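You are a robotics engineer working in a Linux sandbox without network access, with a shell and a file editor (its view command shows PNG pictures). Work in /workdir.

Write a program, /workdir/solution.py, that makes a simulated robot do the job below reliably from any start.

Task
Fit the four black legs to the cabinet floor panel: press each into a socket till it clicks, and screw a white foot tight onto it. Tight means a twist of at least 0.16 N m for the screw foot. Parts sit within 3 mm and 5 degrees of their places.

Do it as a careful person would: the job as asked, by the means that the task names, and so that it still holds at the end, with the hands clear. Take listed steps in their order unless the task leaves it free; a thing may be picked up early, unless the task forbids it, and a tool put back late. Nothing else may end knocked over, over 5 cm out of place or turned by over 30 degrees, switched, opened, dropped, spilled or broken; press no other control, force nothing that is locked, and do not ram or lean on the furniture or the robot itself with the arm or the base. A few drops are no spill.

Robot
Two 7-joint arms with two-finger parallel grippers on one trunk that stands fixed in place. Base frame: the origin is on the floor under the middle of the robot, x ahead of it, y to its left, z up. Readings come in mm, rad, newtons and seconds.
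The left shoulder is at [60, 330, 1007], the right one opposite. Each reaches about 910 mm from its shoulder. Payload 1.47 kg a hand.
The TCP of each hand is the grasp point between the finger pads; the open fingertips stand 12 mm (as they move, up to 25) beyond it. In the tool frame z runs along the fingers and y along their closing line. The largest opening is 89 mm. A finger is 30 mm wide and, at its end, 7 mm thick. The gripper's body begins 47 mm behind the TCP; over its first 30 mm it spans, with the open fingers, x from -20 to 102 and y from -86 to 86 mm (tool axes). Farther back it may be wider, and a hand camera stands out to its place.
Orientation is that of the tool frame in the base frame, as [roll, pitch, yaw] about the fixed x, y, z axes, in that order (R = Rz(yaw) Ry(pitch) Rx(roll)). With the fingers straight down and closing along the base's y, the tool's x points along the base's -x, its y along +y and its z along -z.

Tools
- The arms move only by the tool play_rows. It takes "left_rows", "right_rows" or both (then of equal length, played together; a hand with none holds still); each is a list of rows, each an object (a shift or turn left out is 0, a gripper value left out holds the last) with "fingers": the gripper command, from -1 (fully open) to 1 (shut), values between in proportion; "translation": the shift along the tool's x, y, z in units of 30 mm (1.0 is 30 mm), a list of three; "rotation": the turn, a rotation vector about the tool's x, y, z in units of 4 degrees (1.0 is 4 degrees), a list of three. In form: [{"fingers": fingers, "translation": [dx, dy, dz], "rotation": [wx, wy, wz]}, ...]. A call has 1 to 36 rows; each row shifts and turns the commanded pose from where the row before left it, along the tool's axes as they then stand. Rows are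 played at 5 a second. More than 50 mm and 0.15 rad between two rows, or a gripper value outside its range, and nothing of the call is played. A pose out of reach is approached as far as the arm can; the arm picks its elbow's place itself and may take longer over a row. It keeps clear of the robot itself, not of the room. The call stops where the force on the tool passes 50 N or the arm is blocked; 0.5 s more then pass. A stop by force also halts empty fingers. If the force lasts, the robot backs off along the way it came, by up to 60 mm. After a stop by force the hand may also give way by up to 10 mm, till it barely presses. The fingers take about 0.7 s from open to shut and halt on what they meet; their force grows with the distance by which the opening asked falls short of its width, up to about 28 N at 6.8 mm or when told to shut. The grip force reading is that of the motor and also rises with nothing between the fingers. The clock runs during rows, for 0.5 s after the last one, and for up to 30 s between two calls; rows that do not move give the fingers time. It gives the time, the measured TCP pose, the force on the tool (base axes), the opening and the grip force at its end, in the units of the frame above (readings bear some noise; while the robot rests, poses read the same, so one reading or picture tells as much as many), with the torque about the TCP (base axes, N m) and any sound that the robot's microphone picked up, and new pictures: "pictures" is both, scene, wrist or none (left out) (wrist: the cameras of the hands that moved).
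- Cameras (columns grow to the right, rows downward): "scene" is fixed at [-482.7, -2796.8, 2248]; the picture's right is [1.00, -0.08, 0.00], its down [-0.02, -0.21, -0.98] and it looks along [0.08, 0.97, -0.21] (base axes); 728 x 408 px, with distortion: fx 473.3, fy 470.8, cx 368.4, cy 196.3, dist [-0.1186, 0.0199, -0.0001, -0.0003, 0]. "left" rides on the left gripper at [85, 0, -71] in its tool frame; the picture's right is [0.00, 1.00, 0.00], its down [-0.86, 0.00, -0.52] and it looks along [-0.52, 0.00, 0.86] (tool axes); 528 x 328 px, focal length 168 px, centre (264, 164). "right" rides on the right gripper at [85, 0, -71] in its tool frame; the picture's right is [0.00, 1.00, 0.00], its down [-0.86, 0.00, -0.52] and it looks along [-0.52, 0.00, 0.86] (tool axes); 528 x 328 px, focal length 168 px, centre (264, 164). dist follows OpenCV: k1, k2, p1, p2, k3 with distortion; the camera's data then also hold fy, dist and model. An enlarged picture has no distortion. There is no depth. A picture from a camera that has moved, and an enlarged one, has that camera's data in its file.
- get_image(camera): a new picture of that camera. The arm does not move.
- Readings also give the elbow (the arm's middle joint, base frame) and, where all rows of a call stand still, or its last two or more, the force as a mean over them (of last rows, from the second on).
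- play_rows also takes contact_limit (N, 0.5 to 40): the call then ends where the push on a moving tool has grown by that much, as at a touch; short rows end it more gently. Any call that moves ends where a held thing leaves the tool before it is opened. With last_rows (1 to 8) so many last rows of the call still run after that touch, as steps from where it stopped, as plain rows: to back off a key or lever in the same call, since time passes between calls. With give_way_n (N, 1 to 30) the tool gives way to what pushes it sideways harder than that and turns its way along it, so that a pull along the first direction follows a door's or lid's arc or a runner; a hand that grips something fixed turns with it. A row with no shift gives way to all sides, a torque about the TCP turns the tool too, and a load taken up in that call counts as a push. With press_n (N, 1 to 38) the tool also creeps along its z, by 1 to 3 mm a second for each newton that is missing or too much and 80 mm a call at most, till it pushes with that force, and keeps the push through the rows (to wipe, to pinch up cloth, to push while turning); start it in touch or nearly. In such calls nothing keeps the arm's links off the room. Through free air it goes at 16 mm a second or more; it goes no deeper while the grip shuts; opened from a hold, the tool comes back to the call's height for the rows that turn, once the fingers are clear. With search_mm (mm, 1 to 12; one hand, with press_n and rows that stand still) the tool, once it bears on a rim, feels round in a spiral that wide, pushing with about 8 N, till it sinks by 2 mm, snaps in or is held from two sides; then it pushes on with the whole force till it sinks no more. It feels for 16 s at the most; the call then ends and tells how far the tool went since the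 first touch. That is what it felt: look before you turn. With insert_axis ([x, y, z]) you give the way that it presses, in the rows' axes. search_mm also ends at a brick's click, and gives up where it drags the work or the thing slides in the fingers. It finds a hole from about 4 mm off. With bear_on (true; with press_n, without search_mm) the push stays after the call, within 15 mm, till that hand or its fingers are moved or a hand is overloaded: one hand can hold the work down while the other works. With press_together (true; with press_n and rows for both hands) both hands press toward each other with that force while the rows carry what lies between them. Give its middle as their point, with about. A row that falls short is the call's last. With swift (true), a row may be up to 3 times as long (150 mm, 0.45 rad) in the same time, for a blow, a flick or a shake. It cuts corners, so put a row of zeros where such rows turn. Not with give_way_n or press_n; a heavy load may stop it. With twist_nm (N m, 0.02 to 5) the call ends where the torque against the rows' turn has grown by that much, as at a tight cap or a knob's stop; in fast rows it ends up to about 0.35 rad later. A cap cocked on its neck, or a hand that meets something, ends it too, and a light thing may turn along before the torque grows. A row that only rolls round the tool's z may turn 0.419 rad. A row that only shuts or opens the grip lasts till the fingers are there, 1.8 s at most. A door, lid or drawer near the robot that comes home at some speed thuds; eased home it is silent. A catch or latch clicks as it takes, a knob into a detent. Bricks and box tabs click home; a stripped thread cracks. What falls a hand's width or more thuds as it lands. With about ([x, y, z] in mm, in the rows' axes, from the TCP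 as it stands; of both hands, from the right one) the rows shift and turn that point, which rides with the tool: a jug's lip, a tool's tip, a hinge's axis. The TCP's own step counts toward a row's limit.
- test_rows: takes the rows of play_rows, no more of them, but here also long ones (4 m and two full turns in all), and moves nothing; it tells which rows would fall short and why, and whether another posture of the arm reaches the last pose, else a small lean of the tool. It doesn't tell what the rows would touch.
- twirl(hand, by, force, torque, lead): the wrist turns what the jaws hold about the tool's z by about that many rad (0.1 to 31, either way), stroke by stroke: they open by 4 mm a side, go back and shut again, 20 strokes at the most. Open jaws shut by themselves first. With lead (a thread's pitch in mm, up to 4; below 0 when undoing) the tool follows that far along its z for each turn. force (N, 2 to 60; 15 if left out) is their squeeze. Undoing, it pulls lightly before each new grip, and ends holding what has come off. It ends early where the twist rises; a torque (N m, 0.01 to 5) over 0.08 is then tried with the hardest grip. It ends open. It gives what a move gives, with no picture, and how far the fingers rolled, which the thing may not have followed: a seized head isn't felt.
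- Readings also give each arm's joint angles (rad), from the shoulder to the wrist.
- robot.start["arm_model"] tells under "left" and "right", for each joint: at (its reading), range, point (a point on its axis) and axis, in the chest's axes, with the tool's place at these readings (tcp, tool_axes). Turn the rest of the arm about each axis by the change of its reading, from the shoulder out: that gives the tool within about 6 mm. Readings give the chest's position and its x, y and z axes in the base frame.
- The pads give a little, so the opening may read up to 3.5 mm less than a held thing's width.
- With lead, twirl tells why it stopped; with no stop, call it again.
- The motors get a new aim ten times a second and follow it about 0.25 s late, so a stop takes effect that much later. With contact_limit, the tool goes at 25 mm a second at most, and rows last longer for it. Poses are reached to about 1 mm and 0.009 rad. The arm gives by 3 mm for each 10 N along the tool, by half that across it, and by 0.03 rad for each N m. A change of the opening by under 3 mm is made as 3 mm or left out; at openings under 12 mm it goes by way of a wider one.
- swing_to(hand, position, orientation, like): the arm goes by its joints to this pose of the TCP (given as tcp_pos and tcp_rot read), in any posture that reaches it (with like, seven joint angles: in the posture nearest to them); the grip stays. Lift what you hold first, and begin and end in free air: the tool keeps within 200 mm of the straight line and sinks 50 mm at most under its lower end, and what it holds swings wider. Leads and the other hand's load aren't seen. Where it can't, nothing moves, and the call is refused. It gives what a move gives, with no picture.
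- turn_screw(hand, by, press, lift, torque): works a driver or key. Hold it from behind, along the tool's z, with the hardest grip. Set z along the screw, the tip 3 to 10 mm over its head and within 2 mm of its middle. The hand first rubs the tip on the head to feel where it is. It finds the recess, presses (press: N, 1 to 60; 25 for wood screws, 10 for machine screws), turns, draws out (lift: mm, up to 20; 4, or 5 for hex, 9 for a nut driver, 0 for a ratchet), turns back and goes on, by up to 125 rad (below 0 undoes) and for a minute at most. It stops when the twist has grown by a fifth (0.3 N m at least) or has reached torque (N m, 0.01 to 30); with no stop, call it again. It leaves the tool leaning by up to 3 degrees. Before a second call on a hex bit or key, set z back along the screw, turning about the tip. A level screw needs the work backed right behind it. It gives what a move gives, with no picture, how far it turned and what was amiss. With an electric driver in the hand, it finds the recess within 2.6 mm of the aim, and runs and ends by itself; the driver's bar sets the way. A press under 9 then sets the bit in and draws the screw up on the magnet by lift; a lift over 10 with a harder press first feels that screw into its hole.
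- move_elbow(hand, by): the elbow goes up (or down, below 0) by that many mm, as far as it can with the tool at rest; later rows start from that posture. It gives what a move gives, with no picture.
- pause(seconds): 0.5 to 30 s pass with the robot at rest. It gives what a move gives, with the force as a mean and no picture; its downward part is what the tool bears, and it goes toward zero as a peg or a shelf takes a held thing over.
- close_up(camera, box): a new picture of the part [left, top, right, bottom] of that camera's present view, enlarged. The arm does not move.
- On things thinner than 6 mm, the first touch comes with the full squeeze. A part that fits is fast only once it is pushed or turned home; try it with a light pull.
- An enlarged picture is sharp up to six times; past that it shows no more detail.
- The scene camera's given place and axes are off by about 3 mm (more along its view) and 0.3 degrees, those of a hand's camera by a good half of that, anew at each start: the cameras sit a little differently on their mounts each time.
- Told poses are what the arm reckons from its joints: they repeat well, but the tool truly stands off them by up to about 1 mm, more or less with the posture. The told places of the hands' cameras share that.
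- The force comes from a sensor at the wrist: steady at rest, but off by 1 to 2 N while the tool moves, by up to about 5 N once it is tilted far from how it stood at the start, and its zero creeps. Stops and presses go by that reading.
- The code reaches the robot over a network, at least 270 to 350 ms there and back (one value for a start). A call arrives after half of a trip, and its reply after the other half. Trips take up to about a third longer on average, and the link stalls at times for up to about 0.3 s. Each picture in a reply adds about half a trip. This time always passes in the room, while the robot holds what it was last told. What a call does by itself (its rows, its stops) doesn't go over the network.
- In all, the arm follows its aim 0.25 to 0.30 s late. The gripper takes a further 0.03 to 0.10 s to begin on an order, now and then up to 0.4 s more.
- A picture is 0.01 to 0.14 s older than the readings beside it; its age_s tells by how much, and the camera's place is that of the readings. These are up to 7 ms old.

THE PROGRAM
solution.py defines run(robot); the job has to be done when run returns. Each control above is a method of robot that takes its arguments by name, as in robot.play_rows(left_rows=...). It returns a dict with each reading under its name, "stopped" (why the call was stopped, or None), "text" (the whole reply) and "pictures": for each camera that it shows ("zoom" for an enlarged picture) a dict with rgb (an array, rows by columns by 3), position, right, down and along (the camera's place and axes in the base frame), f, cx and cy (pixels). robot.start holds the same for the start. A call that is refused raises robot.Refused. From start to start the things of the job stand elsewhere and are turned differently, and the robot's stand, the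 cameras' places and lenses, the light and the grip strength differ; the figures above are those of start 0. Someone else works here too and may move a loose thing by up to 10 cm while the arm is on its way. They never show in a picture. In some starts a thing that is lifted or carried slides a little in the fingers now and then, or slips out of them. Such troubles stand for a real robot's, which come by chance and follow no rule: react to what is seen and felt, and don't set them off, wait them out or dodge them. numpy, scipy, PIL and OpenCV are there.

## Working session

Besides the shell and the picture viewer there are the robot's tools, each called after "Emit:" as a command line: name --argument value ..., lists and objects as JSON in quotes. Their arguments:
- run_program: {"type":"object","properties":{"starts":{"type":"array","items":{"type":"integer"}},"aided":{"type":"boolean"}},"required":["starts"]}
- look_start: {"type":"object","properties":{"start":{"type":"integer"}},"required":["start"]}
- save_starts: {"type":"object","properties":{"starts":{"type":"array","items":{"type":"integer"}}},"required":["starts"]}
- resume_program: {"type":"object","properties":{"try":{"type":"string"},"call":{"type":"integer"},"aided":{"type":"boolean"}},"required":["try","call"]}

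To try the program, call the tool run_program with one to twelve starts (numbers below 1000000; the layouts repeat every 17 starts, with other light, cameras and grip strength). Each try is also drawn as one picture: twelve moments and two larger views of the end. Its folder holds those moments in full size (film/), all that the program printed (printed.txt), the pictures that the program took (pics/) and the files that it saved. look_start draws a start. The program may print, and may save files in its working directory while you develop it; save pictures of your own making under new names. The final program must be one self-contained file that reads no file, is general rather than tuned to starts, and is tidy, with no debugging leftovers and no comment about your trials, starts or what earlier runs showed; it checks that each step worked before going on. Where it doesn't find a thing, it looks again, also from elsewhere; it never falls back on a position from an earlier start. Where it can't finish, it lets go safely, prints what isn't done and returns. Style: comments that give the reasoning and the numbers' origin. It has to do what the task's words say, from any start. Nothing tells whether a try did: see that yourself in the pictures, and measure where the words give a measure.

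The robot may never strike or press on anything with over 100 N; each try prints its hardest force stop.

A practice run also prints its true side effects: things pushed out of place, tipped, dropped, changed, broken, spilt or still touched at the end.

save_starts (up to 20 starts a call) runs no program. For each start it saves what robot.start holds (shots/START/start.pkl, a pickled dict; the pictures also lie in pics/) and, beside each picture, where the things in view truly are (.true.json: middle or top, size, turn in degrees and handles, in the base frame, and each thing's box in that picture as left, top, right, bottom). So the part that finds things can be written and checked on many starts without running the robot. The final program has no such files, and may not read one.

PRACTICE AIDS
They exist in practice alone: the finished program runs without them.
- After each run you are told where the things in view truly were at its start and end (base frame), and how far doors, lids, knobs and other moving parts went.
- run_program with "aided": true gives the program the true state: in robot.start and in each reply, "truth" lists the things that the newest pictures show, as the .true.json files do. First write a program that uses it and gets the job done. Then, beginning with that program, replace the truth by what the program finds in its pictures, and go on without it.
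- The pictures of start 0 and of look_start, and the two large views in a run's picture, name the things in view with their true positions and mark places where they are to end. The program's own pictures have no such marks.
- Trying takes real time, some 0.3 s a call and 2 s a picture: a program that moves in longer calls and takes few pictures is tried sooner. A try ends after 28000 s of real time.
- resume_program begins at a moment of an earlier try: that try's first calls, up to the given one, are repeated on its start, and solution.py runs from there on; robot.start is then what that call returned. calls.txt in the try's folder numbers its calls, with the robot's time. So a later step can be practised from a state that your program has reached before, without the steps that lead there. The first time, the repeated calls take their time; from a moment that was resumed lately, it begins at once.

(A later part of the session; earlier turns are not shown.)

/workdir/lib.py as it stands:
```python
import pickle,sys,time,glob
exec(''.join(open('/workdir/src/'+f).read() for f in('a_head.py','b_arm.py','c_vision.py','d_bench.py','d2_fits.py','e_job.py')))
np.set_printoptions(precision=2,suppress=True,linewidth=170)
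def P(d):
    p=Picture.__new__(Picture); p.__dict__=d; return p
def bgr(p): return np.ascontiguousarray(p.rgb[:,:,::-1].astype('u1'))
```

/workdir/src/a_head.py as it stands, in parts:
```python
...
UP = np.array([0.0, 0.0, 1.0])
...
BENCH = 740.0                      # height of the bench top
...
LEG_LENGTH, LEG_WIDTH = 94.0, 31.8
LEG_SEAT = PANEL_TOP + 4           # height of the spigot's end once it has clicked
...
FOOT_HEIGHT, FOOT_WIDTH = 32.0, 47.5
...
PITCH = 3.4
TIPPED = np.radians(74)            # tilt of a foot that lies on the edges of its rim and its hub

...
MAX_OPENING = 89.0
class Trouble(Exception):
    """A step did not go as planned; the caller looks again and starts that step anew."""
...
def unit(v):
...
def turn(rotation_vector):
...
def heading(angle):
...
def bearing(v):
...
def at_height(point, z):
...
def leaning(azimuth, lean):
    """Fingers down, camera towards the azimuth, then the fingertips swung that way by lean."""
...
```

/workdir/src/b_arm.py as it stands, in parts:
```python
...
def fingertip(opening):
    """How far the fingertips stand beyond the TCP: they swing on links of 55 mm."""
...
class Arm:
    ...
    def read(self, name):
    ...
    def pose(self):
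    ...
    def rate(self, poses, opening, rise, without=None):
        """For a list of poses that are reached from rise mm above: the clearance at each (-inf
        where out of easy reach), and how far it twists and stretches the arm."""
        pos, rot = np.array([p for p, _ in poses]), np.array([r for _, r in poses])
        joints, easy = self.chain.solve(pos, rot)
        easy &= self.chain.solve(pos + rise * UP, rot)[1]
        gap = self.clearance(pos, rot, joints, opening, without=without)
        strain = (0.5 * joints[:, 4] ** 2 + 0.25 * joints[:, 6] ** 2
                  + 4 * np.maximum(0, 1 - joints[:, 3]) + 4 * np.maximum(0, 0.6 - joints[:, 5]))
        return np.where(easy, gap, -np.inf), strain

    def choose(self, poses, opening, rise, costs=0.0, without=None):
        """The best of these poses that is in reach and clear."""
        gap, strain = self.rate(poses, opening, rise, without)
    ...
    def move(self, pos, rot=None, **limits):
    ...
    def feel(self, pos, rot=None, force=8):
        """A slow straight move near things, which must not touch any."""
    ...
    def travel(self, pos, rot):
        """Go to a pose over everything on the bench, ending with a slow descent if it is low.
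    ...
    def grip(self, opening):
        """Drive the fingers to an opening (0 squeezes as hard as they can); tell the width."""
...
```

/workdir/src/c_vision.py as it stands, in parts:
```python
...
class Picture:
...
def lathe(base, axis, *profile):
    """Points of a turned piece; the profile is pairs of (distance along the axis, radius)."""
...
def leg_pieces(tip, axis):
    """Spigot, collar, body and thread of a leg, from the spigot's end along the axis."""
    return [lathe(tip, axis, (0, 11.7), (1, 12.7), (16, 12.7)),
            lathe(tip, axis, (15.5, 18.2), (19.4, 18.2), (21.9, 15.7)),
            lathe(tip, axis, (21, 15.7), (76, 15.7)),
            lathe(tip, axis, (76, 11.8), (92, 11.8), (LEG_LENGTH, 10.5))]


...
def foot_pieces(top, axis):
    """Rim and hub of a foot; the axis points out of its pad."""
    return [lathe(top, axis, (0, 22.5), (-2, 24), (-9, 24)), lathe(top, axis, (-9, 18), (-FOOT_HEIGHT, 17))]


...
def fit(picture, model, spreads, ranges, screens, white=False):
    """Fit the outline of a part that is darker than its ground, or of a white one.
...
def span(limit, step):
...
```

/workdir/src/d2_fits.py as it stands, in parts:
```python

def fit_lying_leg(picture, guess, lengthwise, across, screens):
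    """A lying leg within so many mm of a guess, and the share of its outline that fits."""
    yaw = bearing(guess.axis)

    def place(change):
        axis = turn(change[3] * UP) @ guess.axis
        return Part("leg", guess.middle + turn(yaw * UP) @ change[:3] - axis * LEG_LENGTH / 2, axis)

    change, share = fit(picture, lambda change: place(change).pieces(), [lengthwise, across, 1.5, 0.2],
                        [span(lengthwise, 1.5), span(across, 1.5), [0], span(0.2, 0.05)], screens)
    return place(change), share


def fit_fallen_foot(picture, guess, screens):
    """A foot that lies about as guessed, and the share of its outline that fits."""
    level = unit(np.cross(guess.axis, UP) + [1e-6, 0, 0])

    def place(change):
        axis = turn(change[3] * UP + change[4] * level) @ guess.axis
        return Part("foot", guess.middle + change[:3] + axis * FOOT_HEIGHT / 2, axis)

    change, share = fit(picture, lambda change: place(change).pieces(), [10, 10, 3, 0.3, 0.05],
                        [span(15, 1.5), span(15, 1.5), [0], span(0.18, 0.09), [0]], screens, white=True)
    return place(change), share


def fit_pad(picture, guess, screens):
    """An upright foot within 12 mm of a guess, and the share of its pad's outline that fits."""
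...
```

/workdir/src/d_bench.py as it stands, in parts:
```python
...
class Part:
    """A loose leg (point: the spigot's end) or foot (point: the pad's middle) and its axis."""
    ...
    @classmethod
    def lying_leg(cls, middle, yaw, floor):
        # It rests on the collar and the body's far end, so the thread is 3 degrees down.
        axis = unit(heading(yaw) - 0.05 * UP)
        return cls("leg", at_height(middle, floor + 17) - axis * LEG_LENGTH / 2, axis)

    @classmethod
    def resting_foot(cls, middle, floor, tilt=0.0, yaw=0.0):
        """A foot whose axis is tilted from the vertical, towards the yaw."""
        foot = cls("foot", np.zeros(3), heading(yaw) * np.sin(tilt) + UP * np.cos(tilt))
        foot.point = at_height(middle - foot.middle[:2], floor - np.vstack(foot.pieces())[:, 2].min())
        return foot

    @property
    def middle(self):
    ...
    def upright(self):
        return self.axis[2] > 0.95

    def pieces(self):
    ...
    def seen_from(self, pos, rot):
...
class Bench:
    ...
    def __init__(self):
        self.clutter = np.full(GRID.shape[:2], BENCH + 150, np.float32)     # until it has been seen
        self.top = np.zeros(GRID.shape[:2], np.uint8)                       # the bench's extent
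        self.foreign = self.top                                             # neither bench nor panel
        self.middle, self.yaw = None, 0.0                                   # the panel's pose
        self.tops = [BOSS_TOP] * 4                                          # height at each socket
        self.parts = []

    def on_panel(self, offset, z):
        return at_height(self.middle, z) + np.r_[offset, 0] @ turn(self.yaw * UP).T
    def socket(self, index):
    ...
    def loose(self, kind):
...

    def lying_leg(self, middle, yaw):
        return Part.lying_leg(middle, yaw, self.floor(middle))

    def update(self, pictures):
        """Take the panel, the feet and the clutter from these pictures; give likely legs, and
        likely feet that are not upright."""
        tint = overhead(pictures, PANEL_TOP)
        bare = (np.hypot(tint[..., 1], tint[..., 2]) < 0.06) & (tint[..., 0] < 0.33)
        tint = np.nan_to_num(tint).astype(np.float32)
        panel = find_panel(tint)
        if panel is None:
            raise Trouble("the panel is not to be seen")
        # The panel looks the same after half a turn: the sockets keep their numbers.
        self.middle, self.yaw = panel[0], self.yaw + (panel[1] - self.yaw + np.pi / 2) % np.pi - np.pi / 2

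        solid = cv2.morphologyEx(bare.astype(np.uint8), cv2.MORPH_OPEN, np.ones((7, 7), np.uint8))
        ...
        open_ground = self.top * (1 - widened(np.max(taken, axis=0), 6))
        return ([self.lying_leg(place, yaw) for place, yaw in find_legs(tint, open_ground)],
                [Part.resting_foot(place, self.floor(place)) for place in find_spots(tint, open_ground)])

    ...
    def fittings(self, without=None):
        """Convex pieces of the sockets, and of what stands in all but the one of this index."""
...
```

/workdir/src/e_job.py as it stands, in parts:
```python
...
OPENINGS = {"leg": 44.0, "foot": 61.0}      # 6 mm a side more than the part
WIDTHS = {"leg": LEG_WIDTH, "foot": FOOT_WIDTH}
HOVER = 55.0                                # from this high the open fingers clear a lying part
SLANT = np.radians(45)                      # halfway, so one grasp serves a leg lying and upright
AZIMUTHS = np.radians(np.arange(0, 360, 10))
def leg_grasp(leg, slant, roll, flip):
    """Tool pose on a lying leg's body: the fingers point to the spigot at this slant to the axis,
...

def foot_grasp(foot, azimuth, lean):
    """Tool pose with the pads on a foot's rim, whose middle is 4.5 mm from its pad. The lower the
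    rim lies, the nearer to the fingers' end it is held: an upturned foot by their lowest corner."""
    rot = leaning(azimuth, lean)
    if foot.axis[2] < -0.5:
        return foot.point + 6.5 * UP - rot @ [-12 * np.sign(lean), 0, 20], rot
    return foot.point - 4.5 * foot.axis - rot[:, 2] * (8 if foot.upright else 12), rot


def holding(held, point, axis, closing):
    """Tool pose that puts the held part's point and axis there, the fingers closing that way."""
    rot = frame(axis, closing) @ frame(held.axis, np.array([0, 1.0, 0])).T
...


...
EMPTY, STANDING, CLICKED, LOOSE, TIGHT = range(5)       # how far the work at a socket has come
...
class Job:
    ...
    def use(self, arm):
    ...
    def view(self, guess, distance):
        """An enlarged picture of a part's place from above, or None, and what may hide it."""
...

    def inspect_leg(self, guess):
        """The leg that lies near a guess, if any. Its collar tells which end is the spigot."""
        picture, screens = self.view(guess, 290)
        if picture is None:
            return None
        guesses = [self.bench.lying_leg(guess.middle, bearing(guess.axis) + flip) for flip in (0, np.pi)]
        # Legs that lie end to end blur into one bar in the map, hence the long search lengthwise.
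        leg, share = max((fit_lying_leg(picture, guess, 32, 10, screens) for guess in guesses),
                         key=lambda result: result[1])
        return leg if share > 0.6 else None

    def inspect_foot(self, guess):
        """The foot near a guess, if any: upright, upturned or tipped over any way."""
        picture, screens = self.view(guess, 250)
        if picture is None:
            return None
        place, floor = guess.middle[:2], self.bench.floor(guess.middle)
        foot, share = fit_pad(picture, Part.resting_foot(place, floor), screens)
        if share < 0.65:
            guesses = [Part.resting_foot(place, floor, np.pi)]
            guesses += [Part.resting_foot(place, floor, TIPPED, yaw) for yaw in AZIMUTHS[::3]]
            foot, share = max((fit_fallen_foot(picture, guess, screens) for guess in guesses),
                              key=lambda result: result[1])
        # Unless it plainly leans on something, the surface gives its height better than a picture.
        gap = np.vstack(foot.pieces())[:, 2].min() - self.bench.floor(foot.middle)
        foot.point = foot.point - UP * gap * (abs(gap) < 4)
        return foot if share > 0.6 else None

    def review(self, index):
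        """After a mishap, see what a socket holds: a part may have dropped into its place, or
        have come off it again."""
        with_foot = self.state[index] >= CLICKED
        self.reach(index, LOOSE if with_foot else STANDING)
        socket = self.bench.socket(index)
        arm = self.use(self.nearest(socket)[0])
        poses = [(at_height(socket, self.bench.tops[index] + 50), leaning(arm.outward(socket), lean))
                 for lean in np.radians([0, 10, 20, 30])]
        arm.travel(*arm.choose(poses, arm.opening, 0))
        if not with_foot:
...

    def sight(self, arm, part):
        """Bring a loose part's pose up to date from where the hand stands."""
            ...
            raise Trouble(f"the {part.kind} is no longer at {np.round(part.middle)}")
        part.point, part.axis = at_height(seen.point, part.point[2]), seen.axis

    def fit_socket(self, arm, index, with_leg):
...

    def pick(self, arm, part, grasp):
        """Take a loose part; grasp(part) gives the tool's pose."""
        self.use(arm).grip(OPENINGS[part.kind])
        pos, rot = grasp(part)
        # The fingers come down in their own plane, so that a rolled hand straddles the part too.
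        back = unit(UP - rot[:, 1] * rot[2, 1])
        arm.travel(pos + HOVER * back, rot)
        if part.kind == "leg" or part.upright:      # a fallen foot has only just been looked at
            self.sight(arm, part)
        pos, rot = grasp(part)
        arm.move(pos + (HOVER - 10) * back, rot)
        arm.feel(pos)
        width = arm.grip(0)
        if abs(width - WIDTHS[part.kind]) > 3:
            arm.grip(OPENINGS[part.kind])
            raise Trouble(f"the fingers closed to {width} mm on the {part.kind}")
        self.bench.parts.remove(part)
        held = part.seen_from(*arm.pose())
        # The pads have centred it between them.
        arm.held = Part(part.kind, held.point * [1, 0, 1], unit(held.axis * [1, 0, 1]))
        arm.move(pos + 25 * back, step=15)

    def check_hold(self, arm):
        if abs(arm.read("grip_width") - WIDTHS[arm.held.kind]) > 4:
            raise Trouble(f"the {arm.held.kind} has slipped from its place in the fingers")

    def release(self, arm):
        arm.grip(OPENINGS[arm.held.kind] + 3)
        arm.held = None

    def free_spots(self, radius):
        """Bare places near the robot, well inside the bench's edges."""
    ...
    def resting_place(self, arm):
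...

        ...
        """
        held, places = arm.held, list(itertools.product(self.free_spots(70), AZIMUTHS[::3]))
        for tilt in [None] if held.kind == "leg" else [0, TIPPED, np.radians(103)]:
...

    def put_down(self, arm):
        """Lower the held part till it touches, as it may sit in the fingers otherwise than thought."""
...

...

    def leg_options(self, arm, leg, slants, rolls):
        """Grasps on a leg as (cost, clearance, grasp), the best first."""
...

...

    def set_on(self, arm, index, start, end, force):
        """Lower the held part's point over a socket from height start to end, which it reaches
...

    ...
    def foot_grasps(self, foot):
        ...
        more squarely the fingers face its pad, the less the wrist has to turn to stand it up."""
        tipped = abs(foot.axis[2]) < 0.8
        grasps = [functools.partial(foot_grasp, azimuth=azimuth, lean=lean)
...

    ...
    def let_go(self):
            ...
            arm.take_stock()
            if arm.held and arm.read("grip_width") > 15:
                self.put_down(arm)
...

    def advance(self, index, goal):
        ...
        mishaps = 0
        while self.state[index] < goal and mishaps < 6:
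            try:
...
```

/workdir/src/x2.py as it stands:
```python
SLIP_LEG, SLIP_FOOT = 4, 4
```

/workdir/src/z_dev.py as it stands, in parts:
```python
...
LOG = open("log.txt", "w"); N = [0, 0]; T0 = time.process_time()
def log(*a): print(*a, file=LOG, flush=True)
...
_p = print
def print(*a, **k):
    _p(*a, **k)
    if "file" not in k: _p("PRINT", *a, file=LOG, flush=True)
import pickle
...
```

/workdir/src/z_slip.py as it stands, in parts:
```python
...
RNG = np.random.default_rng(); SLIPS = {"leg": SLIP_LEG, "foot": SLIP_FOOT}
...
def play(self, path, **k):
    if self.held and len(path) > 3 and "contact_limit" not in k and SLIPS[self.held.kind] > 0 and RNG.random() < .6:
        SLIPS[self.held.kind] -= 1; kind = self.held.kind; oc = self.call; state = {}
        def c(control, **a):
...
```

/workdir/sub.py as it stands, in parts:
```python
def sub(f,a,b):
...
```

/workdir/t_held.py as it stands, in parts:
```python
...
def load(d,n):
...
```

```bash
cd /workdir; grep -h "FOUND\|fit#" runs/028_start11/log.txt | tail -16 | cut -c1-230; cat mont.py
```

```text
      FOUND [0, 0, 0, 0] foot [ 838. -288.  756.] t0; foot [ 752. -228.  756.] t0; foot [ 660. -278.  756.] t0; foot [ 560. -260.  756.] t0; leg [575.3   9.6 774. ] t93; leg [ 640.7 -160.7  773.7] t93; leg [625.  199.6 755.7] t93;
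      fit#35 pick/sight/fit_lying_leg change[-0.74, 0.55, 1.57, -0.0] share 0.73 mid[581.7  14.9 775.9]
      fit#36 survey/review/fit_socket change[-0.46, 1.83, 1.73, -0.0] share 1.00 mid[ 708.5 -144.7  770.1]
      fit#37 survey/review/fit_socket change[-0.39, 1.85, 1.86, -0.0] share 0.71 mid[ 708.6 -144.7  797.6]
      fit#38 find/inspect_leg/fit_lying_leg change[-1.15, 1.62, -1.2, 0.06] share 0.61 mid[549.   -5.4 774.2]
      fit#39 find/inspect_leg/fit_lying_leg change[1.28, -1.61, -1.45, 0.06] share 1.00 mid[559.    5.9 773.9]
      fit#40 find/inspect_leg/fit_lying_leg change[2.29, 2.88, -1.28, -0.12] share 1.00 mid[ 636.1 -166.7  774.1]
      fit#41 find/inspect_leg/fit_lying_leg change[-2.25, -2.91, -1.22, -0.12] share 0.61 mid[ 645.2 -154.5  774.2]
      fit#42 find/inspect_leg/fit_lying_leg change[0.11, 1.87, -1.24, -0.04] share 0.99 mid[618.7 195.1 756.1]
      fit#43 find/inspect_leg/fit_lying_leg change[-0.06, -1.86, -0.63, -0.04] share 0.62 mid[631.2 203.9 756.8]
      fit#44 find/inspect_leg/fit_lying_leg change[0.1, -1.36, -0.47, 0.04] share 0.68 mid[447.3 317.7 756.9]
      fit#45 find/inspect_leg/fit_lying_leg change[-0.08, 1.36, -0.91, 0.04] share 0.99 mid[433.9 324.8 756.5]
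      FOUND [0, 0, 0, 0] foot [ 752. -228.  756.] t0; foot [ 838. -288.  756.] t0; foot [ 660. -278.  756.] t0; foot [ 558. -260.  756.] t0; leg [554.    0.2 773.6] t93; leg [ 640.6 -160.6  773.7] t93; leg [624.9 199.5 755.8] t93;
      fit#46 pick/sight/fit_lying_leg change[-1.03, 0.25, 1.58, -0.01] share 0.76 mid[559.9   6.5 775.5]
      fit#47 stand_leg/set_on/sight_held change[4.63, -1.08, 0.51, 0.15, -0.0] share 0.98 mid[ 711.1 -153.   823.9]
      fit#48 sight_socket/sight_socket/fit_socket change[0.0, 0.0, 0.0, 0.0] share 0.00 mid[ 709.  -146.5  768.4]
import sys,cv2,numpy as np,os
# usage: mont.py dir cols scale names...
d,cols,sc=sys.argv[1],int(sys.argv[2]),float(sys.argv[3])
ims=[]
for n in sys.argv[4:]:
    g=1
    if n.endswith('+'): n=n[:-1]; g=.55
    im=cv2.imread(os.path.join(d,n if n.endswith('.png') else n+'.png'))
    im=(255*(im/255.)**g).astype(np.uint8)
    im=cv2.resize(im,(int(528*sc),int(328*sc)),interpolation=cv2.INTER_AREA if sc<1 else cv2.INTER_CUBIC)
    cv2.putText(im,n,(3,12),0,.42,(0,255,255),1); ims.append(im)
while len(ims)%cols: ims.append(np.zeros_like(ims[0]))
cv2.imwrite('/workdir/pics/m.png',np.vstack([np.hstack(ims[i:i+cols]) for i in range(0,len(ims),cols)]))
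```

```bash
cd /workdir; python3 mont.py runs/028_start11 2 0.8 fit046 fit047 fit048 fit036; python3 lg.py 028_start11 172 188 | cut -c1-170; python3 - <<'E'
import cv2,glob,re,numpy as np
a=cv2.imread('pics/m.png')
out=[]
for run,pat in (('028_start10','fit_fallen_foot'),('028_start12','pick/sight')):
    L=[l for l in open(f'runs/{run}/log.txt') if 'fit#' in l and pat in l]
    if run.endswith('10'): L=[l for l in L if float(l.split('share ')[1].split()[0])>.6]
    print(*[l.strip()[:150] for l in L[:5]],sep='\n')
    n=int(re.search(r'fit#(\d+)',L[0 if run.endswith('10') else 3]).group(1)); out.append(cv2.resize(cv2.imread(f'runs/{run}/fit{n:03d}.png'),(a.shape[1]//2,a.shape[0]//2)))
cv2.imwrite('pics/m.png',np.vstack([a,np.hstack(out)]))
E
```

```text
173 t465 l look_at/travel 11 p[374.4 321.9 958.5] lean14 az-1 F[0.4 0.7 0.3] Tz-0.02 w61.2
FOUND [0, 0, 0, 0] foot [752. -228. 756.] t0; foot [838. -288. 756.] t0; foot [660. -278. 756.] t0; foot [558. -260. 756.] t0; leg [554. 0.2 773.6] t93; leg [640.6 -160.6
ODD leg [553.0, 1.0, 775.0] t93 y-47.0; leg [640.0, -161.0, 775.0] t93 y-34.0
175 t468 l pick/grip 1 p[374.4 321.9 958.5] lean14 az-2 F[0.2 0.7 0.4] Tz-0.02 w44.0
176 t475 l pick/travel 34 p[541.5 -14.3 842.6] lean48 az229 F[1.2 1.6 1.] Tz-0.03 w44.0
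fit#46 sight/fit_lying_leg change[-1.03, 0.25, 1.58, -0.01] share 0.76 mid[559.9 6.5 775.5]
178 t478 l fetch_leg/pick 1 p[542.4 -15.2 833.] lean48 az228 F[1.1 1.6 0.9] Tz-0.04 w44.0
179 t480 l pick/feel 10 {c8} p[541.3 -13.4 786.4] lean48 az228 F[1.1 1.5 1.2] Tz-0.02 w44.0
180 t482 l pick/grip 1 p[541.2 -13.3 786.6] lean48 az228 F[1.2 1.4 1.2] Tz-0.02 w31.6
181 t483 l fetch_leg/pick 2 p[540.7 -13.1 811.2] lean48 az228 F[1.2 1.9 0.2] Tz-0.05 w31.6
182 t489 l set_on/travel 24 p[707. -132.9 870.4] lean45 az-80 F[-2. 0.7 -0.6] Tz0.20 w31.6
183 t491 l travel/move_elbow move_elbow {'by': 150} p[706.5 -133.6 870.5] lean45 az-80 F[-2.2 1.2 -1.] Tz0.22 w31.6
184 t492 l travel/feel 1 {c8} p[706.4 -132.3 865.4] lean45 az-80 F[-2.2 0.8 -0.4] Tz0.22 w31.6
fit#47 set_on/sight_held change[4.63, -1.08, 0.51, 0.15, -0.0] share 0.98 mid[711.1 -153. 823.9]
fit#48 sight_socket/fit_socket change[0.0, 0.0, 0.0, 0.0] share 0.00 mid[709. -146.5 768.4]
PRINT Socket 1: the socket is no longer at [709. -146. 761.]; looking again.
PRINT Socket 1: there is no room to put the leg down; looking again.
PRINT Socket 1: there is no room to put the leg down; looking again.
PRINT Socket 2: there is no room to put the leg down; looking again.
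PRINT Socket 2: there is no room to put the leg down; looking again.
PRINT Socket 2: there is no room to put the leg down; looking again.
PRINT Socket 2: there is no room to put the leg down; looking again.
PRINT Socket 2: there is no room to put the leg down; looking again.
PRINT Socket 2: there is no room to put the leg down; looking again.
PRINT Socket 3: there is no room to put the leg down; looking again.
PRINT Socket 3: there is no room to put the leg down; looking again.
PRINT Socket 3: there is no room to put the leg down; looking again.
PRINT Socket 3: there is no room to put the leg down; looking again.
PRINT Socket 3: there is no room to put the leg down; looking again.
PRINT Socket 3: there is no room to put the leg down; looking again.
PRINT Socket 4: there is no room to put the leg down; looking again.
PRINT Socket 4: there is no room to put the leg down; looking again.
PRINT Socket 4: there is no room to put the leg down; looking again.
PRINT Socket 4: there is no room to put the leg down; looking again.
PRINT Socket 4: there is no room to put the leg down; looking again.
PRINT Socket 4: there is no room to put the leg down; looking again.
PRINT While clearing the hands: there is no room to put the leg down.
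PRINT Not done: socket 1 has no leg.
PRINT Not done: socket 2 has no leg.
PRINT Not done: socket 3 has no leg.
PRINT Not done: socket 4 has no leg.
fit#301 find/inspect_foot/fit_fallen_foot change[0.84, 4.44, 9.66, 0.0, 0.01] share 0.71 mid[ 530.8 -249.5  760.1]
fit#470 find/inspect_foot/fit_fallen_foot change[0.84, 3.39, 9.14, 0.0, 0.0] share 0.73 mid[ 530.8 -246.6  759.5]
fit#808 find/inspect_foot/fit_fallen_foot change[0.7, 4.05, 8.12, 0.0, 0.0] share 0.62 mid[ 530.7 -243.9  758.5]
fit#991 find/inspect_foot/fit_fallen_foot change[2.56, 1.45, 10.21, -0.0, -0.0] share 0.71 mid[ 528.6 -240.6  760.6]
fit#1131 stand_up/inspect_foot/fit_fallen_foot change[-3.09, -15.65, 1.44, -0.0, -0.0] share 1.00 mid[436.9 304.3 751.8]
fit#13 pick/sight/fit_lying_leg change[-0.53, -0.19, -0.47, -0.0] share 0.99 mid[833.5 222.7 756.4]
fit#24 pick/sight/fit_lying_leg change[-0.9, -0.46, -0.69, -0.0] share 0.99 mid[644.  229.9 756.1]
fit#35 pick/sight/fit_lying_leg change[-1.14, 0.54, 1.65, -0.0] share 0.72 mid[626.5 135.2 763.7]
fit#46 pick/sight/fit_lying_leg change[-1.28, 0.67, 2.07, 0.0] share 0.68 mid[626.7 134.8 764. ]
fit#57 pick/sight/fit_lying_leg change[-0.94, 0.61, 2.0, -0.0] share 0.68 mid[626.9 134.8 763.5]
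```

View /workdir/pics/m.png

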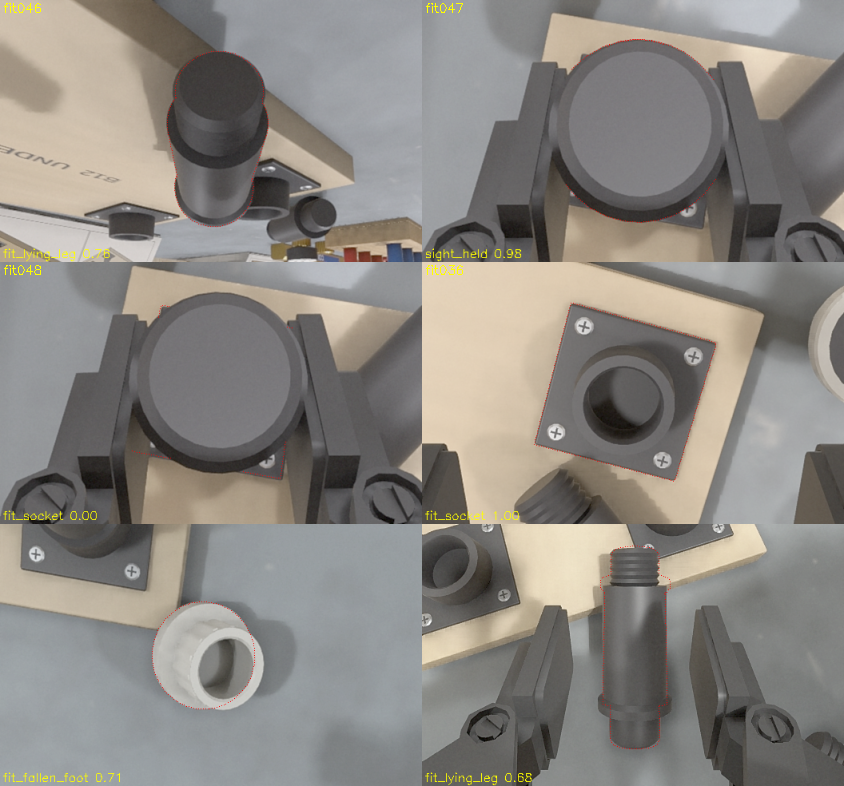

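```bash
cd /workdir; python3 - <<'E'
from sub import sub
s=open('src/d2_fits.py').read()
i=s.index('def fit_lying_leg('); j=s.index('def fit_fallen_foot(')
s=s[:i]+'''def fit_lying_leg(picture, guess, lengthwise, across, screens):
    """A lying leg within so many mm of a guess, and the share of its outline that fits. Only one
    that leans on something has its height and slope left open."""
    along = turn(bearing(guess.axis) * UP)

    def place(change):
        axis = turn(change[3] * UP) @ turn(change[4] * along[:, 1]) @ guess.axis
        return Part("leg", guess.middle + along @ change[:3] - axis * LEG_LENGTH / 2, axis)

    height, slope = (8, 0.15) if guess.leans else (1.5, 0.001)
    change, share = fit(picture, lambda change: place(change).pieces(), [lengthwise, across, height, 0.2, slope],
                        [span(lengthwise, 1.5), span(across, 1.5), [0], span(0.2, 0.05), [0]], screens)
    return place(change), share


'''+s[j:]
s=s.replace('''[10, 10, 3, 0.3, 0.05],''','''[10, 10, 6, 0.3, 0.2],''')
open('src/d2_fits.py','w').write(s)

sub('d_bench.py','''    def lying_leg(cls, middle, yaw, floor):
        # It rests on the collar and the body's far end, so the thread is 3 degrees down.
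        axis = unit(heading(yaw) - 0.05 * UP)
        return cls("leg", at_height(middle, floor + 17) - axis * LEG_LENGTH / 2, axis)
''','''    def lying_leg(cls, middle, yaw, floor, slope=LEG_SLOPE):
        axis = heading(yaw) * np.cos(slope) + UP * np.sin(slope)
        return cls("leg", np.zeros(3), axis).set_down(middle, floor)
''')
sub('d_bench.py','''        foot = cls("foot", np.zeros(3), heading(yaw) * np.sin(tilt) + UP * np.cos(tilt))
        foot.point = at_height(middle - foot.middle[:2], floor - np.vstack(foot.pieces())[:, 2].min())
        return foot
''','''        return cls("foot", np.zeros(3), heading(yaw) * np.sin(tilt) + UP * np.cos(tilt)).set_down(middle, floor)

    def set_down(self, middle, floor):
        """The part, turned as it is, with its middle over a place and its lowest point at a height."""
        return Part(self.kind, self.point + at_height(middle[:2] - self.middle[:2], floor - self.bottom), self.axis)

    @property
    def bottom(self):
        ends = LEG_PROFILE if self.kind == "leg" else FOOT_PROFILE
        along, radius = np.vstack(ends).T
        return self.point[2] + (along * self.axis[2] - radius * np.hypot(*self.axis[:2])).min()

    @property
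    def leans(self):
        """Whether a loose leg has one end up on something."""
        return abs(self.axis[2] - LEG_SLOPE) > 0.02
''')
sub('d_bench.py','return self.axis[2] > 0.95','return self.axis[2] > 0.98')
sub('c_vision.py','''    """Spigot, collar, body and thread of a leg, from the spigot's end along the axis."""
    return [lathe(tip, axis, (0, 11.7), (1, 12.7), (16, 12.7)),
            lathe(tip, axis, (15.5, 18.2), (19.4, 18.2), (21.9, 15.7)),
            lathe(tip, axis, (21, 15.7), (76, 15.7)),
            lathe(tip, axis, (76, 11.8), (92, 11.8), (LEG_LENGTH, 10.5))]''','''    return [lathe(tip, axis, *profile) for profile in LEG_PROFILE]''')
sub('c_vision.py','''    """Rim and hub of a foot; the axis points out of its pad."""
    return [lathe(top, axis, (0, 22.5), (-2, 24), (-9, 24)), lathe(top, axis, (-9, 18), (-FOOT_HEIGHT, 17))]''','''    return [lathe(top, axis, *profile) for profile in FOOT_PROFILE]''')
sub('a_head.py','''TIPPED =''','''# Convex pieces as (distance along the axis, radius): a leg's spigot, collar, body and thread from
# the spigot's end, and a foot's rim and hub from its pad, out of which its axis points.
LEG_PROFILE = [[(0, 11.7), (1, 12.7), (16, 12.7)], [(15.5, 18.2), (19.4, 18.2), (21.9, 15.7)],
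               [(21, 15.7), (76, 15.7)], [(76, 11.8), (92, 11.8), (LEG_LENGTH, 10.5)]]
FOOT_PROFILE = [[(0, 22.5), (-2, 24), (-9, 24)], [(-9, 18), (-FOOT_HEIGHT, 17)]]
LEG_SLOPE = -0.045                 # a lying leg rests on its collar and the far end of its body
TIPPED =''')
sub('d_bench.py','''        self.parts = []
''','''        self.parts = []
        self.misses = []                                                    # grasps that came to nothing
''')
sub('d_bench.py','''    def lying_leg(self, middle, yaw):
        return Part.lying_leg(middle, yaw, self.floor(middle))

''','''    def floor_under(self, part):
        """The lowest surface under a part, on which it stands if it leans across the panel's edge."""
        return min(self.floor(part.middle + side * (part.point - part.middle)) for side in (-1, 1))

''')
sub('d_bench.py','[self.lying_leg(place, yaw) for place, yaw in','[Part.lying_leg(place, yaw, self.floor(place)) for place, yaw in')
sub('b_arm.py','''np.maximum(0, 0.6 - joints[:, 5]))
''','''np.maximum(0, 0.6 - joints[:, 5]))
        # A grasp that has failed is not the first choice again.
        for missed_pos, missed_rot in self.bench.misses:
            strain += 15 * ((np.linalg.norm(pos - missed_pos, axis=1) < 25) & ((rot * missed_rot).sum((1, 2)) > 2.9))
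''')

s=open('src/e_job.py').read()
def between(a,b,new):
    global s
    i=s.index(a); j=s.index(b,i); s=s[:i]+new+s[j:]
between('def foot_grasp(','def holding(','''def foot_grasp(foot, azimuth, lean):
    """Tool pose with the pads on a foot's rim, whose middle is 4.5 mm from its pad. Where the rim
    lies low, they hold it nearer to their lowest corner, which stays 3 mm over the surface."""
    rot, rim = leaning(azimuth, lean), foot.point - 4.5 * foot.axis
    corner = rot @ [-15 * np.sign(lean), 0, fingertip(FOOT_WIDTH) - 8]
    lack = max(0, foot.bottom + 3 - (rim + corner)[2])
    back = min(lack / -corner[2], 0.8)
    return rim - 8 * rot[:, 2] - back * corner + (lack + back * corner[2]) * UP, rot


''')
between('    def inspect_leg(','    def review(','''    def inspect_leg(self, guess):
        """The leg that lies near a guess, if any. Its collar tells which end is the spigot."""
        picture, screens = self.view(guess, 290)
        if picture is None:
            return None
        place, yaws = guess.middle, bearing(guess.axis) + np.array([0, np.pi])

        def best(floor, slopes):
            # Legs that lie end to end blur into one bar in the map, hence the long search lengthwise.
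            return max((fit_lying_leg(picture, Part.lying_leg(place, yaw, floor, slope), 32, 10, screens)
                        for yaw in yaws for slope in slopes), key=lambda result: result[1])

        leg, share = best(self.bench.floor(place), [LEG_SLOPE])
        if 0.3 < share < 0.9:
            leaner, better = best(self.bench.floor_under(guess), [-0.5, -0.33, -0.17, 0.1, 0.27, 0.45])
            if better > share + 0.08:
                return leaner if better > 0.7 else None
        return leg.set_down(leg.middle, self.bench.floor(leg.middle)) if share > 0.6 else None

    def inspect_foot(self, guess):
        """The foot near a guess, if any: upright, upturned, on its side or leaning."""
        picture, screens = self.view(guess, 250)
        if picture is None:
            return None
        place, floor = guess.middle, self.bench.floor(guess.middle)
        foot, share = fit_pad(picture, Part.resting_foot(place, floor), screens)
        for tilts in ([TIPPED, np.pi], np.radians([20, 45, 105, 130, 155])):
            if share < 0.85:
                fits = [fit_fallen_foot(picture, Part.resting_foot(place, floor, tilt, yaw), screens)
                        for tilt in tilts for yaw in AZIMUTHS[:1 if tilt == np.pi else None:3]]
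                foot, share = max(fits + [(foot, share)], key=lambda result: result[1])
        # Unless it plainly rests on something else, the surface gives its height better.
        floor = self.bench.floor(foot.middle)
        if abs(foot.bottom - floor) < 4:
            foot = foot.set_down(foot.middle, floor)
        return foot if share > 0.65 else None

''')
s=s.replace('''        part.point, part.axis = at_height(seen.point, part.point[2]), seen.axis
''','''        # On level ground its height is known better than a picture tells.
        if part.kind == "foot" or not part.leans:
            seen = seen.set_down(seen.middle, part.bottom)
        part.point, part.axis = seen.point, seen.axis
''')
between('    def pick(','    def check_hold(','''    def pick(self, arm, part, grasp):
        """Take a loose part; grasp(part) gives the tool's pose."""
        self.use(arm).grip(OPENINGS[part.kind])
        pos, rot = grasp(part)
        self.bench.misses.append((pos, rot))        # until it has worked
        # The fingers come down in their own plane, so that a rolled hand straddles the part too.
        back = unit(UP - rot[:, 1] * rot[2, 1])
        arm.travel(pos + HOVER * back, rot)
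        if part.kind == "leg" or part.upright:      # a fallen foot has only just been looked at
            self.sight(arm, part)
        pos, rot = grasp(part)
        arm.move(pos + (HOVER - 10) * back, rot)
        rest = arm.read("force")
        arm.feel(pos)
        if arm.grip(0) < LEAST_HOLD:
            raise Trouble(f"the fingers have missed the {part.kind}")
        held = part.seen_from(*arm.pose())
        arm.move(pos + 8 * back)
        # A part weighs under 1 N; more is a socket in the fingers, or a part that is caught.
        if rest[2] - arm.read("force")[2] > 3.5:
            arm.move(pos)
            arm.grip(arm.opening + 12)
            raise Trouble(f"the {part.kind} does not come free")
        self.bench.parts.remove(part)
        # The pads have centred it between them.
        arm.held = Part(part.kind, held.point * [1, 0, 1], unit(held.axis * [1, 0, 1]))
        arm.move(pos + 25 * back, step=15)
        self.check_hold(arm)
        self.bench.misses.pop()

''')
s=s.replace('raise Trouble(f"the {arm.held.kind} has slipped from its place in the fingers")','raise Trouble(f"the {arm.held.kind} is not in its place in the fingers")')
s=s.replace('''        arm.grip(OPENINGS[arm.held.kind] + 3)
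''','''        arm.grip(min(max(OPENINGS[arm.held.kind] + 3, arm.read("grip_width") + 10), MAX_OPENING))
''')
s=s.replace('''HOVER = 55.0 ''','''LEAST_HOLD = 15.0                           # fingers that shut further than this are empty
HOVER = 55.0 ''')
s=s.replace('arm.read("grip_width") > 15:','arm.read("grip_width") > LEAST_HOLD:')
between('        held, places = arm.held,','    def put_down(','''        held = arm.held
        places = list(itertools.product(self.free_spots(70) or self.free_spots(45), AZIMUTHS[::3]))
        for tilt in [None] if held.kind == "leg" else [0, TIPPED, np.radians(103)]:
            if held.kind == "leg":
                parts = [Part.lying_leg(spot, yaw, BENCH) for spot, yaw in places]
                next_grasps = [leg_grasp(leg, SLANT, 0, 1) for leg in parts]
            else:
                parts = [Part.resting_foot(spot, BENCH, tilt, yaw) for spot, yaw in places]
                next_grasps = [foot_grasp(foot, yaw, -tilt / 3) for foot, (_, yaw) in zip(parts, places)]
            poses = [holding(held, part.point, part.axis, heading(yaw + side * np.pi / 2))
                     for side in (-1, 1) for part, (_, yaw) in zip(parts, places)]
            if not poses:
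                break
            gap, cost = arm.rate(poses, OPENINGS[held.kind], HOVER)
            next_gap, next_cost = np.tile(arm.rate(next_grasps, OPENINGS[held.kind], HOVER), 2)
            # A short carry is best. If the part has slid in the fingers, they may touch first.
            cost += (np.where(next_gap >= 0, next_cost, 100) - 3 * np.minimum(gap, 0)
                     + np.linalg.norm([pos - arm.pos for pos, _ in poses], axis=1) / 200)
            if gap.max() > -12:
                best = np.where(gap > -12, cost, np.inf).argmin()
                return parts[best % len(parts)], poses[best]
        raise Trouble(f"there is no room to put the {held.kind} down")

''')
between('    def leg_options(','    def set_on(','''    def leg_options(self, arm, leg, slants, rolls, flips):
        """Grasps on a leg as (cost, clearance, grasp)."""
        grasps = [functools.partial(leg_grasp, slant=slant, roll=np.radians(roll), flip=flip)
                  for slant in slants for roll in rolls for flip in flips]
        gap, cost = arm.rate([grasp(leg) for grasp in grasps], OPENINGS["leg"], HOVER + 15, without=leg)
        return zip(cost + [6 * abs(grasp.keywords["roll"]) for grasp in grasps], gap, grasps)

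    def fetch_leg(self, index):
        """End with a leg held at a slant by an arm that can stand it in this socket, its camera on
        the spigot's side, from where the leg does not hide the socket."""
        seat = at_height(self.bench.socket(index), LEG_SEAT)
        for _ in range(4):
            options = []
            for leg, arm in itertools.product(self.bench.loose("leg"), self.arms):
                # A leg that has fallen on the panel is in the way, and easiest to get at now.
                first = -40 * (leg.middle[2] > BENCH + 21)
                held = leg.seen_from(*leg_grasp(leg, SLANT, 0, 1))
                if arm.rate(upright(held, seat), OPENINGS["leg"], 45)[0].max() >= 0:
                    options += [(first + cost, arm, leg, grasp, True) for cost, gap, grasp
                                in self.leg_options(arm, leg, [SLANT], [-8, 0, 8], [1]) if gap >= 0]
                # Where the wrist cannot get behind it, a leg is taken any way and laid better.
                options += [(first + cost + 20 + abs(grasp.keywords["slant"] - np.pi / 2) - 3 * min(gap, 0),
                             arm, leg, grasp, False)
                            for cost, gap, grasp in self.leg_options(
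                                arm, leg, np.radians(np.arange(45, 136, 15)), range(-30, 31, 10), [1, -1])
                            if gap > -20]
            if not options:
                raise Trouble("no loose leg is to be seen within reach")
            _, arm, leg, grasp, ready = min(options, key=lambda option: option[0])
            self.pick(arm, leg, grasp)
            if ready:
                return arm
            self.put_down(arm)
        raise Trouble("no leg could be laid within reach")

''')
s=s.replace('tipped = abs(foot.axis[2]) < 0.8','tipped = abs(foot.axis[2]) < 0.98')
s=s.replace('mishaps < 6','mishaps < 8')
open('src/e_job.py','w').write(s)

sub('z_dev.py','''    _p(*a, **k)
    if "file" not in k: _p("PRINT", *a, file=LOG, flush=True)''','''    if "file" in k or not str(a[0]).startswith("Socket"): _p(*a, **k)
    if "file" not in k: _p("PRINT", *a, file=LOG, flush=True)''')
sub('z_slip.py','SLIPS[self.held.kind] > 0 and RNG.random() < .6:\n        SLIPS[self.held.kind] -= 1;','USED.get((self.held.kind, NOW[0]), 0) < SLIPS[self.held.kind][NOW[0]] and RNG.random() < .8:\n        USED[self.held.kind, NOW[0]] = USED.get((self.held.kind, NOW[0]), 0) + 1;')
open('src/z_slip.py','a').write('''
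USED = {}; NOW = [0]
_adv = Job.advance
def advance(self, index, goal):
    NOW[0] = index
    if goal == CLICKED or any(SLIP_FOOT): _adv(self, index, goal)
Job.advance = advance
''')
E
cat > t1.py <<'E'
exec(open('lib.py').read())
import json,os
S=pickle.load(open('data/odd/shots16.pkl','rb'))
print(os.listdir('runs/028_start12/pics')[:6], len(os.listdir('runs/028_start12/pics')))
print(Part.lying_leg(np.array([0,0.]),0,740).middle, Part.resting_foot(np.array([0,0.]),740,TIPPED).middle)
E
python3 t1.py; echo "SLIP_LEG, SLIP_FOOT = [1, 2, 2, 2], [0] * 4" > src/x2.py; src/dv.sh z_dev.py x2.py z_slip.py
```

```text
['213_right.png', '371_right.json', '272_zoom.png', '681_zoom.json', '266_left.png', '477_zoom.json'] 730
[  0.     0.   756.99] [  0.     0.   761.14]
```

```bash
cd /workdir; cat runs/028_start12/pics/272_zoom.json | head -c 500; echo; cat >> lib.py <<'E'
import json,re
def zoom(run,n):
    f=f'/workdir/runs/{run}/pics/{n:03d}_zoom'; j=json.load(open(f+'.json')); j['rgb']=cv2.imread(f+'.png')[:,:,::-1]
    return j
E
grep -n -B4 "inspect_leg/fit_lying_leg" runs/028_start12/log.txt | grep "close_up" | sed -n 12,22p | cut -c1-110;  grep -B3 "fit#30[01] " runs/028_start10/log.txt | grep close_up | cut -c1-100; grep -B3 "inspect_foot/fit_pad" runs/028_start10/log.txt | grep close_up | cut -c1-100 | sed -n 12,16p
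```

```text
{"position": [791.3, -121.3, 977.2], "right": [0.274, -0.9617, 0.0021], "down": [-0.8235, -0.2334, 0.5171], "along": [-0.4968, -0.1433, -0.8559], "f": 539.1, "cx": 262.4, "cy": 218.4, "age_s": 0.09}
186-124 t0 l inspect_leg/view/close_up close_up  p[475.7 267.4 957.9] lean14 az-9 F[-0.3  0.  -0.4] Tz0.01 w61
230-156 t0 l inspect_leg/view/close_up close_up  p[715.4  16.3 946.7] lean24 az-26 F[-0.5  0.1 -0.1] Tz0.01 w4
235-158 t0 l inspect_leg/view/close_up close_up  p[475.2 268.2 956.7] lean14 az-9 F[-0.3  0.1  0. ] Tz0.00 w44
240-160 t0 l inspect_leg/view/close_up close_up  p[572.6 163.1 956.7] lean14 az-18 F[-0.4 -0.2 -0.3] Tz0.01 w4
245-162 t0 l inspect_leg/view/close_up close_up  p[357.1 116.3 956.4] lean14 az-36 F[-0.3 -0.2 -0.3] Tz0.01 w4
290-195 t0 l inspect_leg/view/close_up close_up  p[714.2  12.6 943.9] lean24 az-26 F[ 0.  -0.2 -0.3] Tz0.02 w4
295-197 t0 l inspect_leg/view/close_up close_up  p[570.  166.1 956.6] lean14 az-18 F[ 0.1  0.  -0.4] Tz0.00 w4
300-199 t0 l inspect_leg/view/close_up close_up  p[357.  113.4 957.8] lean14 az-36 F[ 0.2 -0.3 -0.6] Tz0.00 w4
305-201 t0 l inspect_leg/view/close_up close_up  p[475.5 265.4 958.1] lean14 az-9 F[-0.1 -0.2 -0.5] Tz0.01 w43
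349-233 t0 l inspect_leg/view/close_up close_up  p[574.  163.5 959.7] lean14 az-18 F[-0.2  0.   0. ] Tz0.00 w4
354-235 t0 l inspect_leg/view/close_up close_up  p[353.8 117.3 957.4] lean14 az-36 F[ 0.2 -0.2  0. ] Tz0.00 w4
725 t0 r inspect_foot/view/close_up close_up  p[ 466.  -265.2  916.3] lean14 az9 F[-1.2 -0.5  0.2] T
555 t0 l inspect_foot/view/close_up close_up  p[714.5  -9.1 902.5] lean24 az-27 F[-1.6  0.7 -0.6] Tz
722 t0 l inspect_foot/view/close_up close_up  p[635.6 314.6 917.4] lean14 az-1 F[-0.4  0.  -0.6] Tz0
725 t0 r inspect_foot/view/close_up close_up  p[ 466.  -265.2  916.3] lean14 az9 F[-1.2 -0.5  0.2] T
728 t0 l inspect_foot/view/close_up close_up  p[792.  386.  904.1] lean24 az4 F[-0.6  0.3 -0.9] Tz-0
730 t0 l inspect_foot/view/close_up close_up  p[771.1 522.3 902.2] lean24 az15 F[-1.2 -0.4 -0.6] Tz0
```

```bash
cd /workdir; ls runs/028_start12/pics | grep zoom.png | sed -n 14,26p | tr '\n' ' '; cat > t1.py <<'E'
exec(open('lib.py').read())
import os
class R: start=pickle.load(open('shots/0/start.pkl','rb'))
def nearest_zoom(run,pos):
    out=[]
    for f in sorted(glob.glob(f'runs/{run}/pics/*zoom.json')):
        j=json.load(open(f)); o=np.array(j['position'])
        if np.linalg.norm(o[:2]-pos[:2])<25 and o[2]>950: out.append(int(os.path.basename(f).split('_')[0]))
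    return out
for run,c,mid,kind in (('028_start12',[628,143,767],[645,-35.],'leg'),('028_start10',[530,-255,765],[645,-85.],'foot')):
    job=Job(R); job.bench.middle=np.array(mid); c=np.array(c,float)
    for n in nearest_zoom(run,c)[:5]:
        pic=Picture(zoom(run,n)); job.view=lambda g,d:(pic,job.bench.fittings()); t=time.time()
        _f=fit; SH=[]
        def fit(*a,**k):
            r=_f(*a,**k); SH.append(round(r[1],2)); return r
        p=job.inspect_leg(Part.lying_leg(c+[3,4,0],np.radians(70),BENCH)) if kind=='leg' else job.inspect_foot(Part.resting_foot(c+[3,4,0],BENCH))
        fit=_f
        print(n,p and (p.middle,round(np.degrees(np.arccos(p.axis[2]))),round(np.degrees(bearing(p.axis)))),sorted(SH)[::-1][:8],round(time.time()-t,1))
E
python3 t1.py
```

```text
105_zoom.png 107_zoom.png 111_zoom.png 144_zoom.png 145_zoom.png 149_zoom.png 151_zoom.png 153_zoom.png 156_zoom.png 159_zoom.png 187_zoom.png 188_zoom.png 191_zoom.png 153 (array([630.56, 144.39, 764.72]), 73, -107) [0.99, 0.99, 0.98, 0.97, 0.88, 0.71, 0.71, 0.71] 1.7
196 (array([631.37, 143.95, 764.28]), 72, -109) [0.99, 0.97, 0.97, 0.97, 0.71, 0.7, 0.68, 0.68] 1.6
236 (array([631.73, 143.57, 765.22]), 71, -110) [0.99, 0.99, 0.98, 0.98, 0.71, 0.7, 0.69, 0.68] 1.6
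276 (array([631.95, 143.46, 764.71]), 72, -111) [0.99, 0.98, 0.98, 0.97, 0.71, 0.71, 0.7, 0.7] 1.5
318 (array([631.6 , 142.81, 764.45]), 72, -112) [0.99, 0.99, 0.98, 0.98, 0.73, 0.73, 0.73, 0.71] 1.5
1043 (array([ 522.15, -242.33,  770.83]), 147, 24) [0.99, 0.99, 0.99, 0.72, 0.72, 0.71, 0.7, 0.69] 2.8
790 (array([ 528.17, -253.81,  769.78]), 151, 73) [0.97, 0.96, 0.96, 0.95, 0.74, 0.72, 0.71, 0.7] 2.8
857 (array([ 528.01, -251.13,  770.34]), 149, 71) [0.97, 0.97, 0.95, 0.95, 0.71, 0.7, 0.66, 0.65] 3.0
921 (array([ 527.87, -248.52,  770.94]), 146, 70) [0.95, 0.95, 0.95, 0.95, 0.68, 0.68, 0.66, 0.64] 2.9
975 (array([ 527.89, -248.82,  771.37]), 146, 70) [0.97, 0.96, 0.95, 0.95, 0.68, 0.66, 0.65, 0.64] 2.9
```

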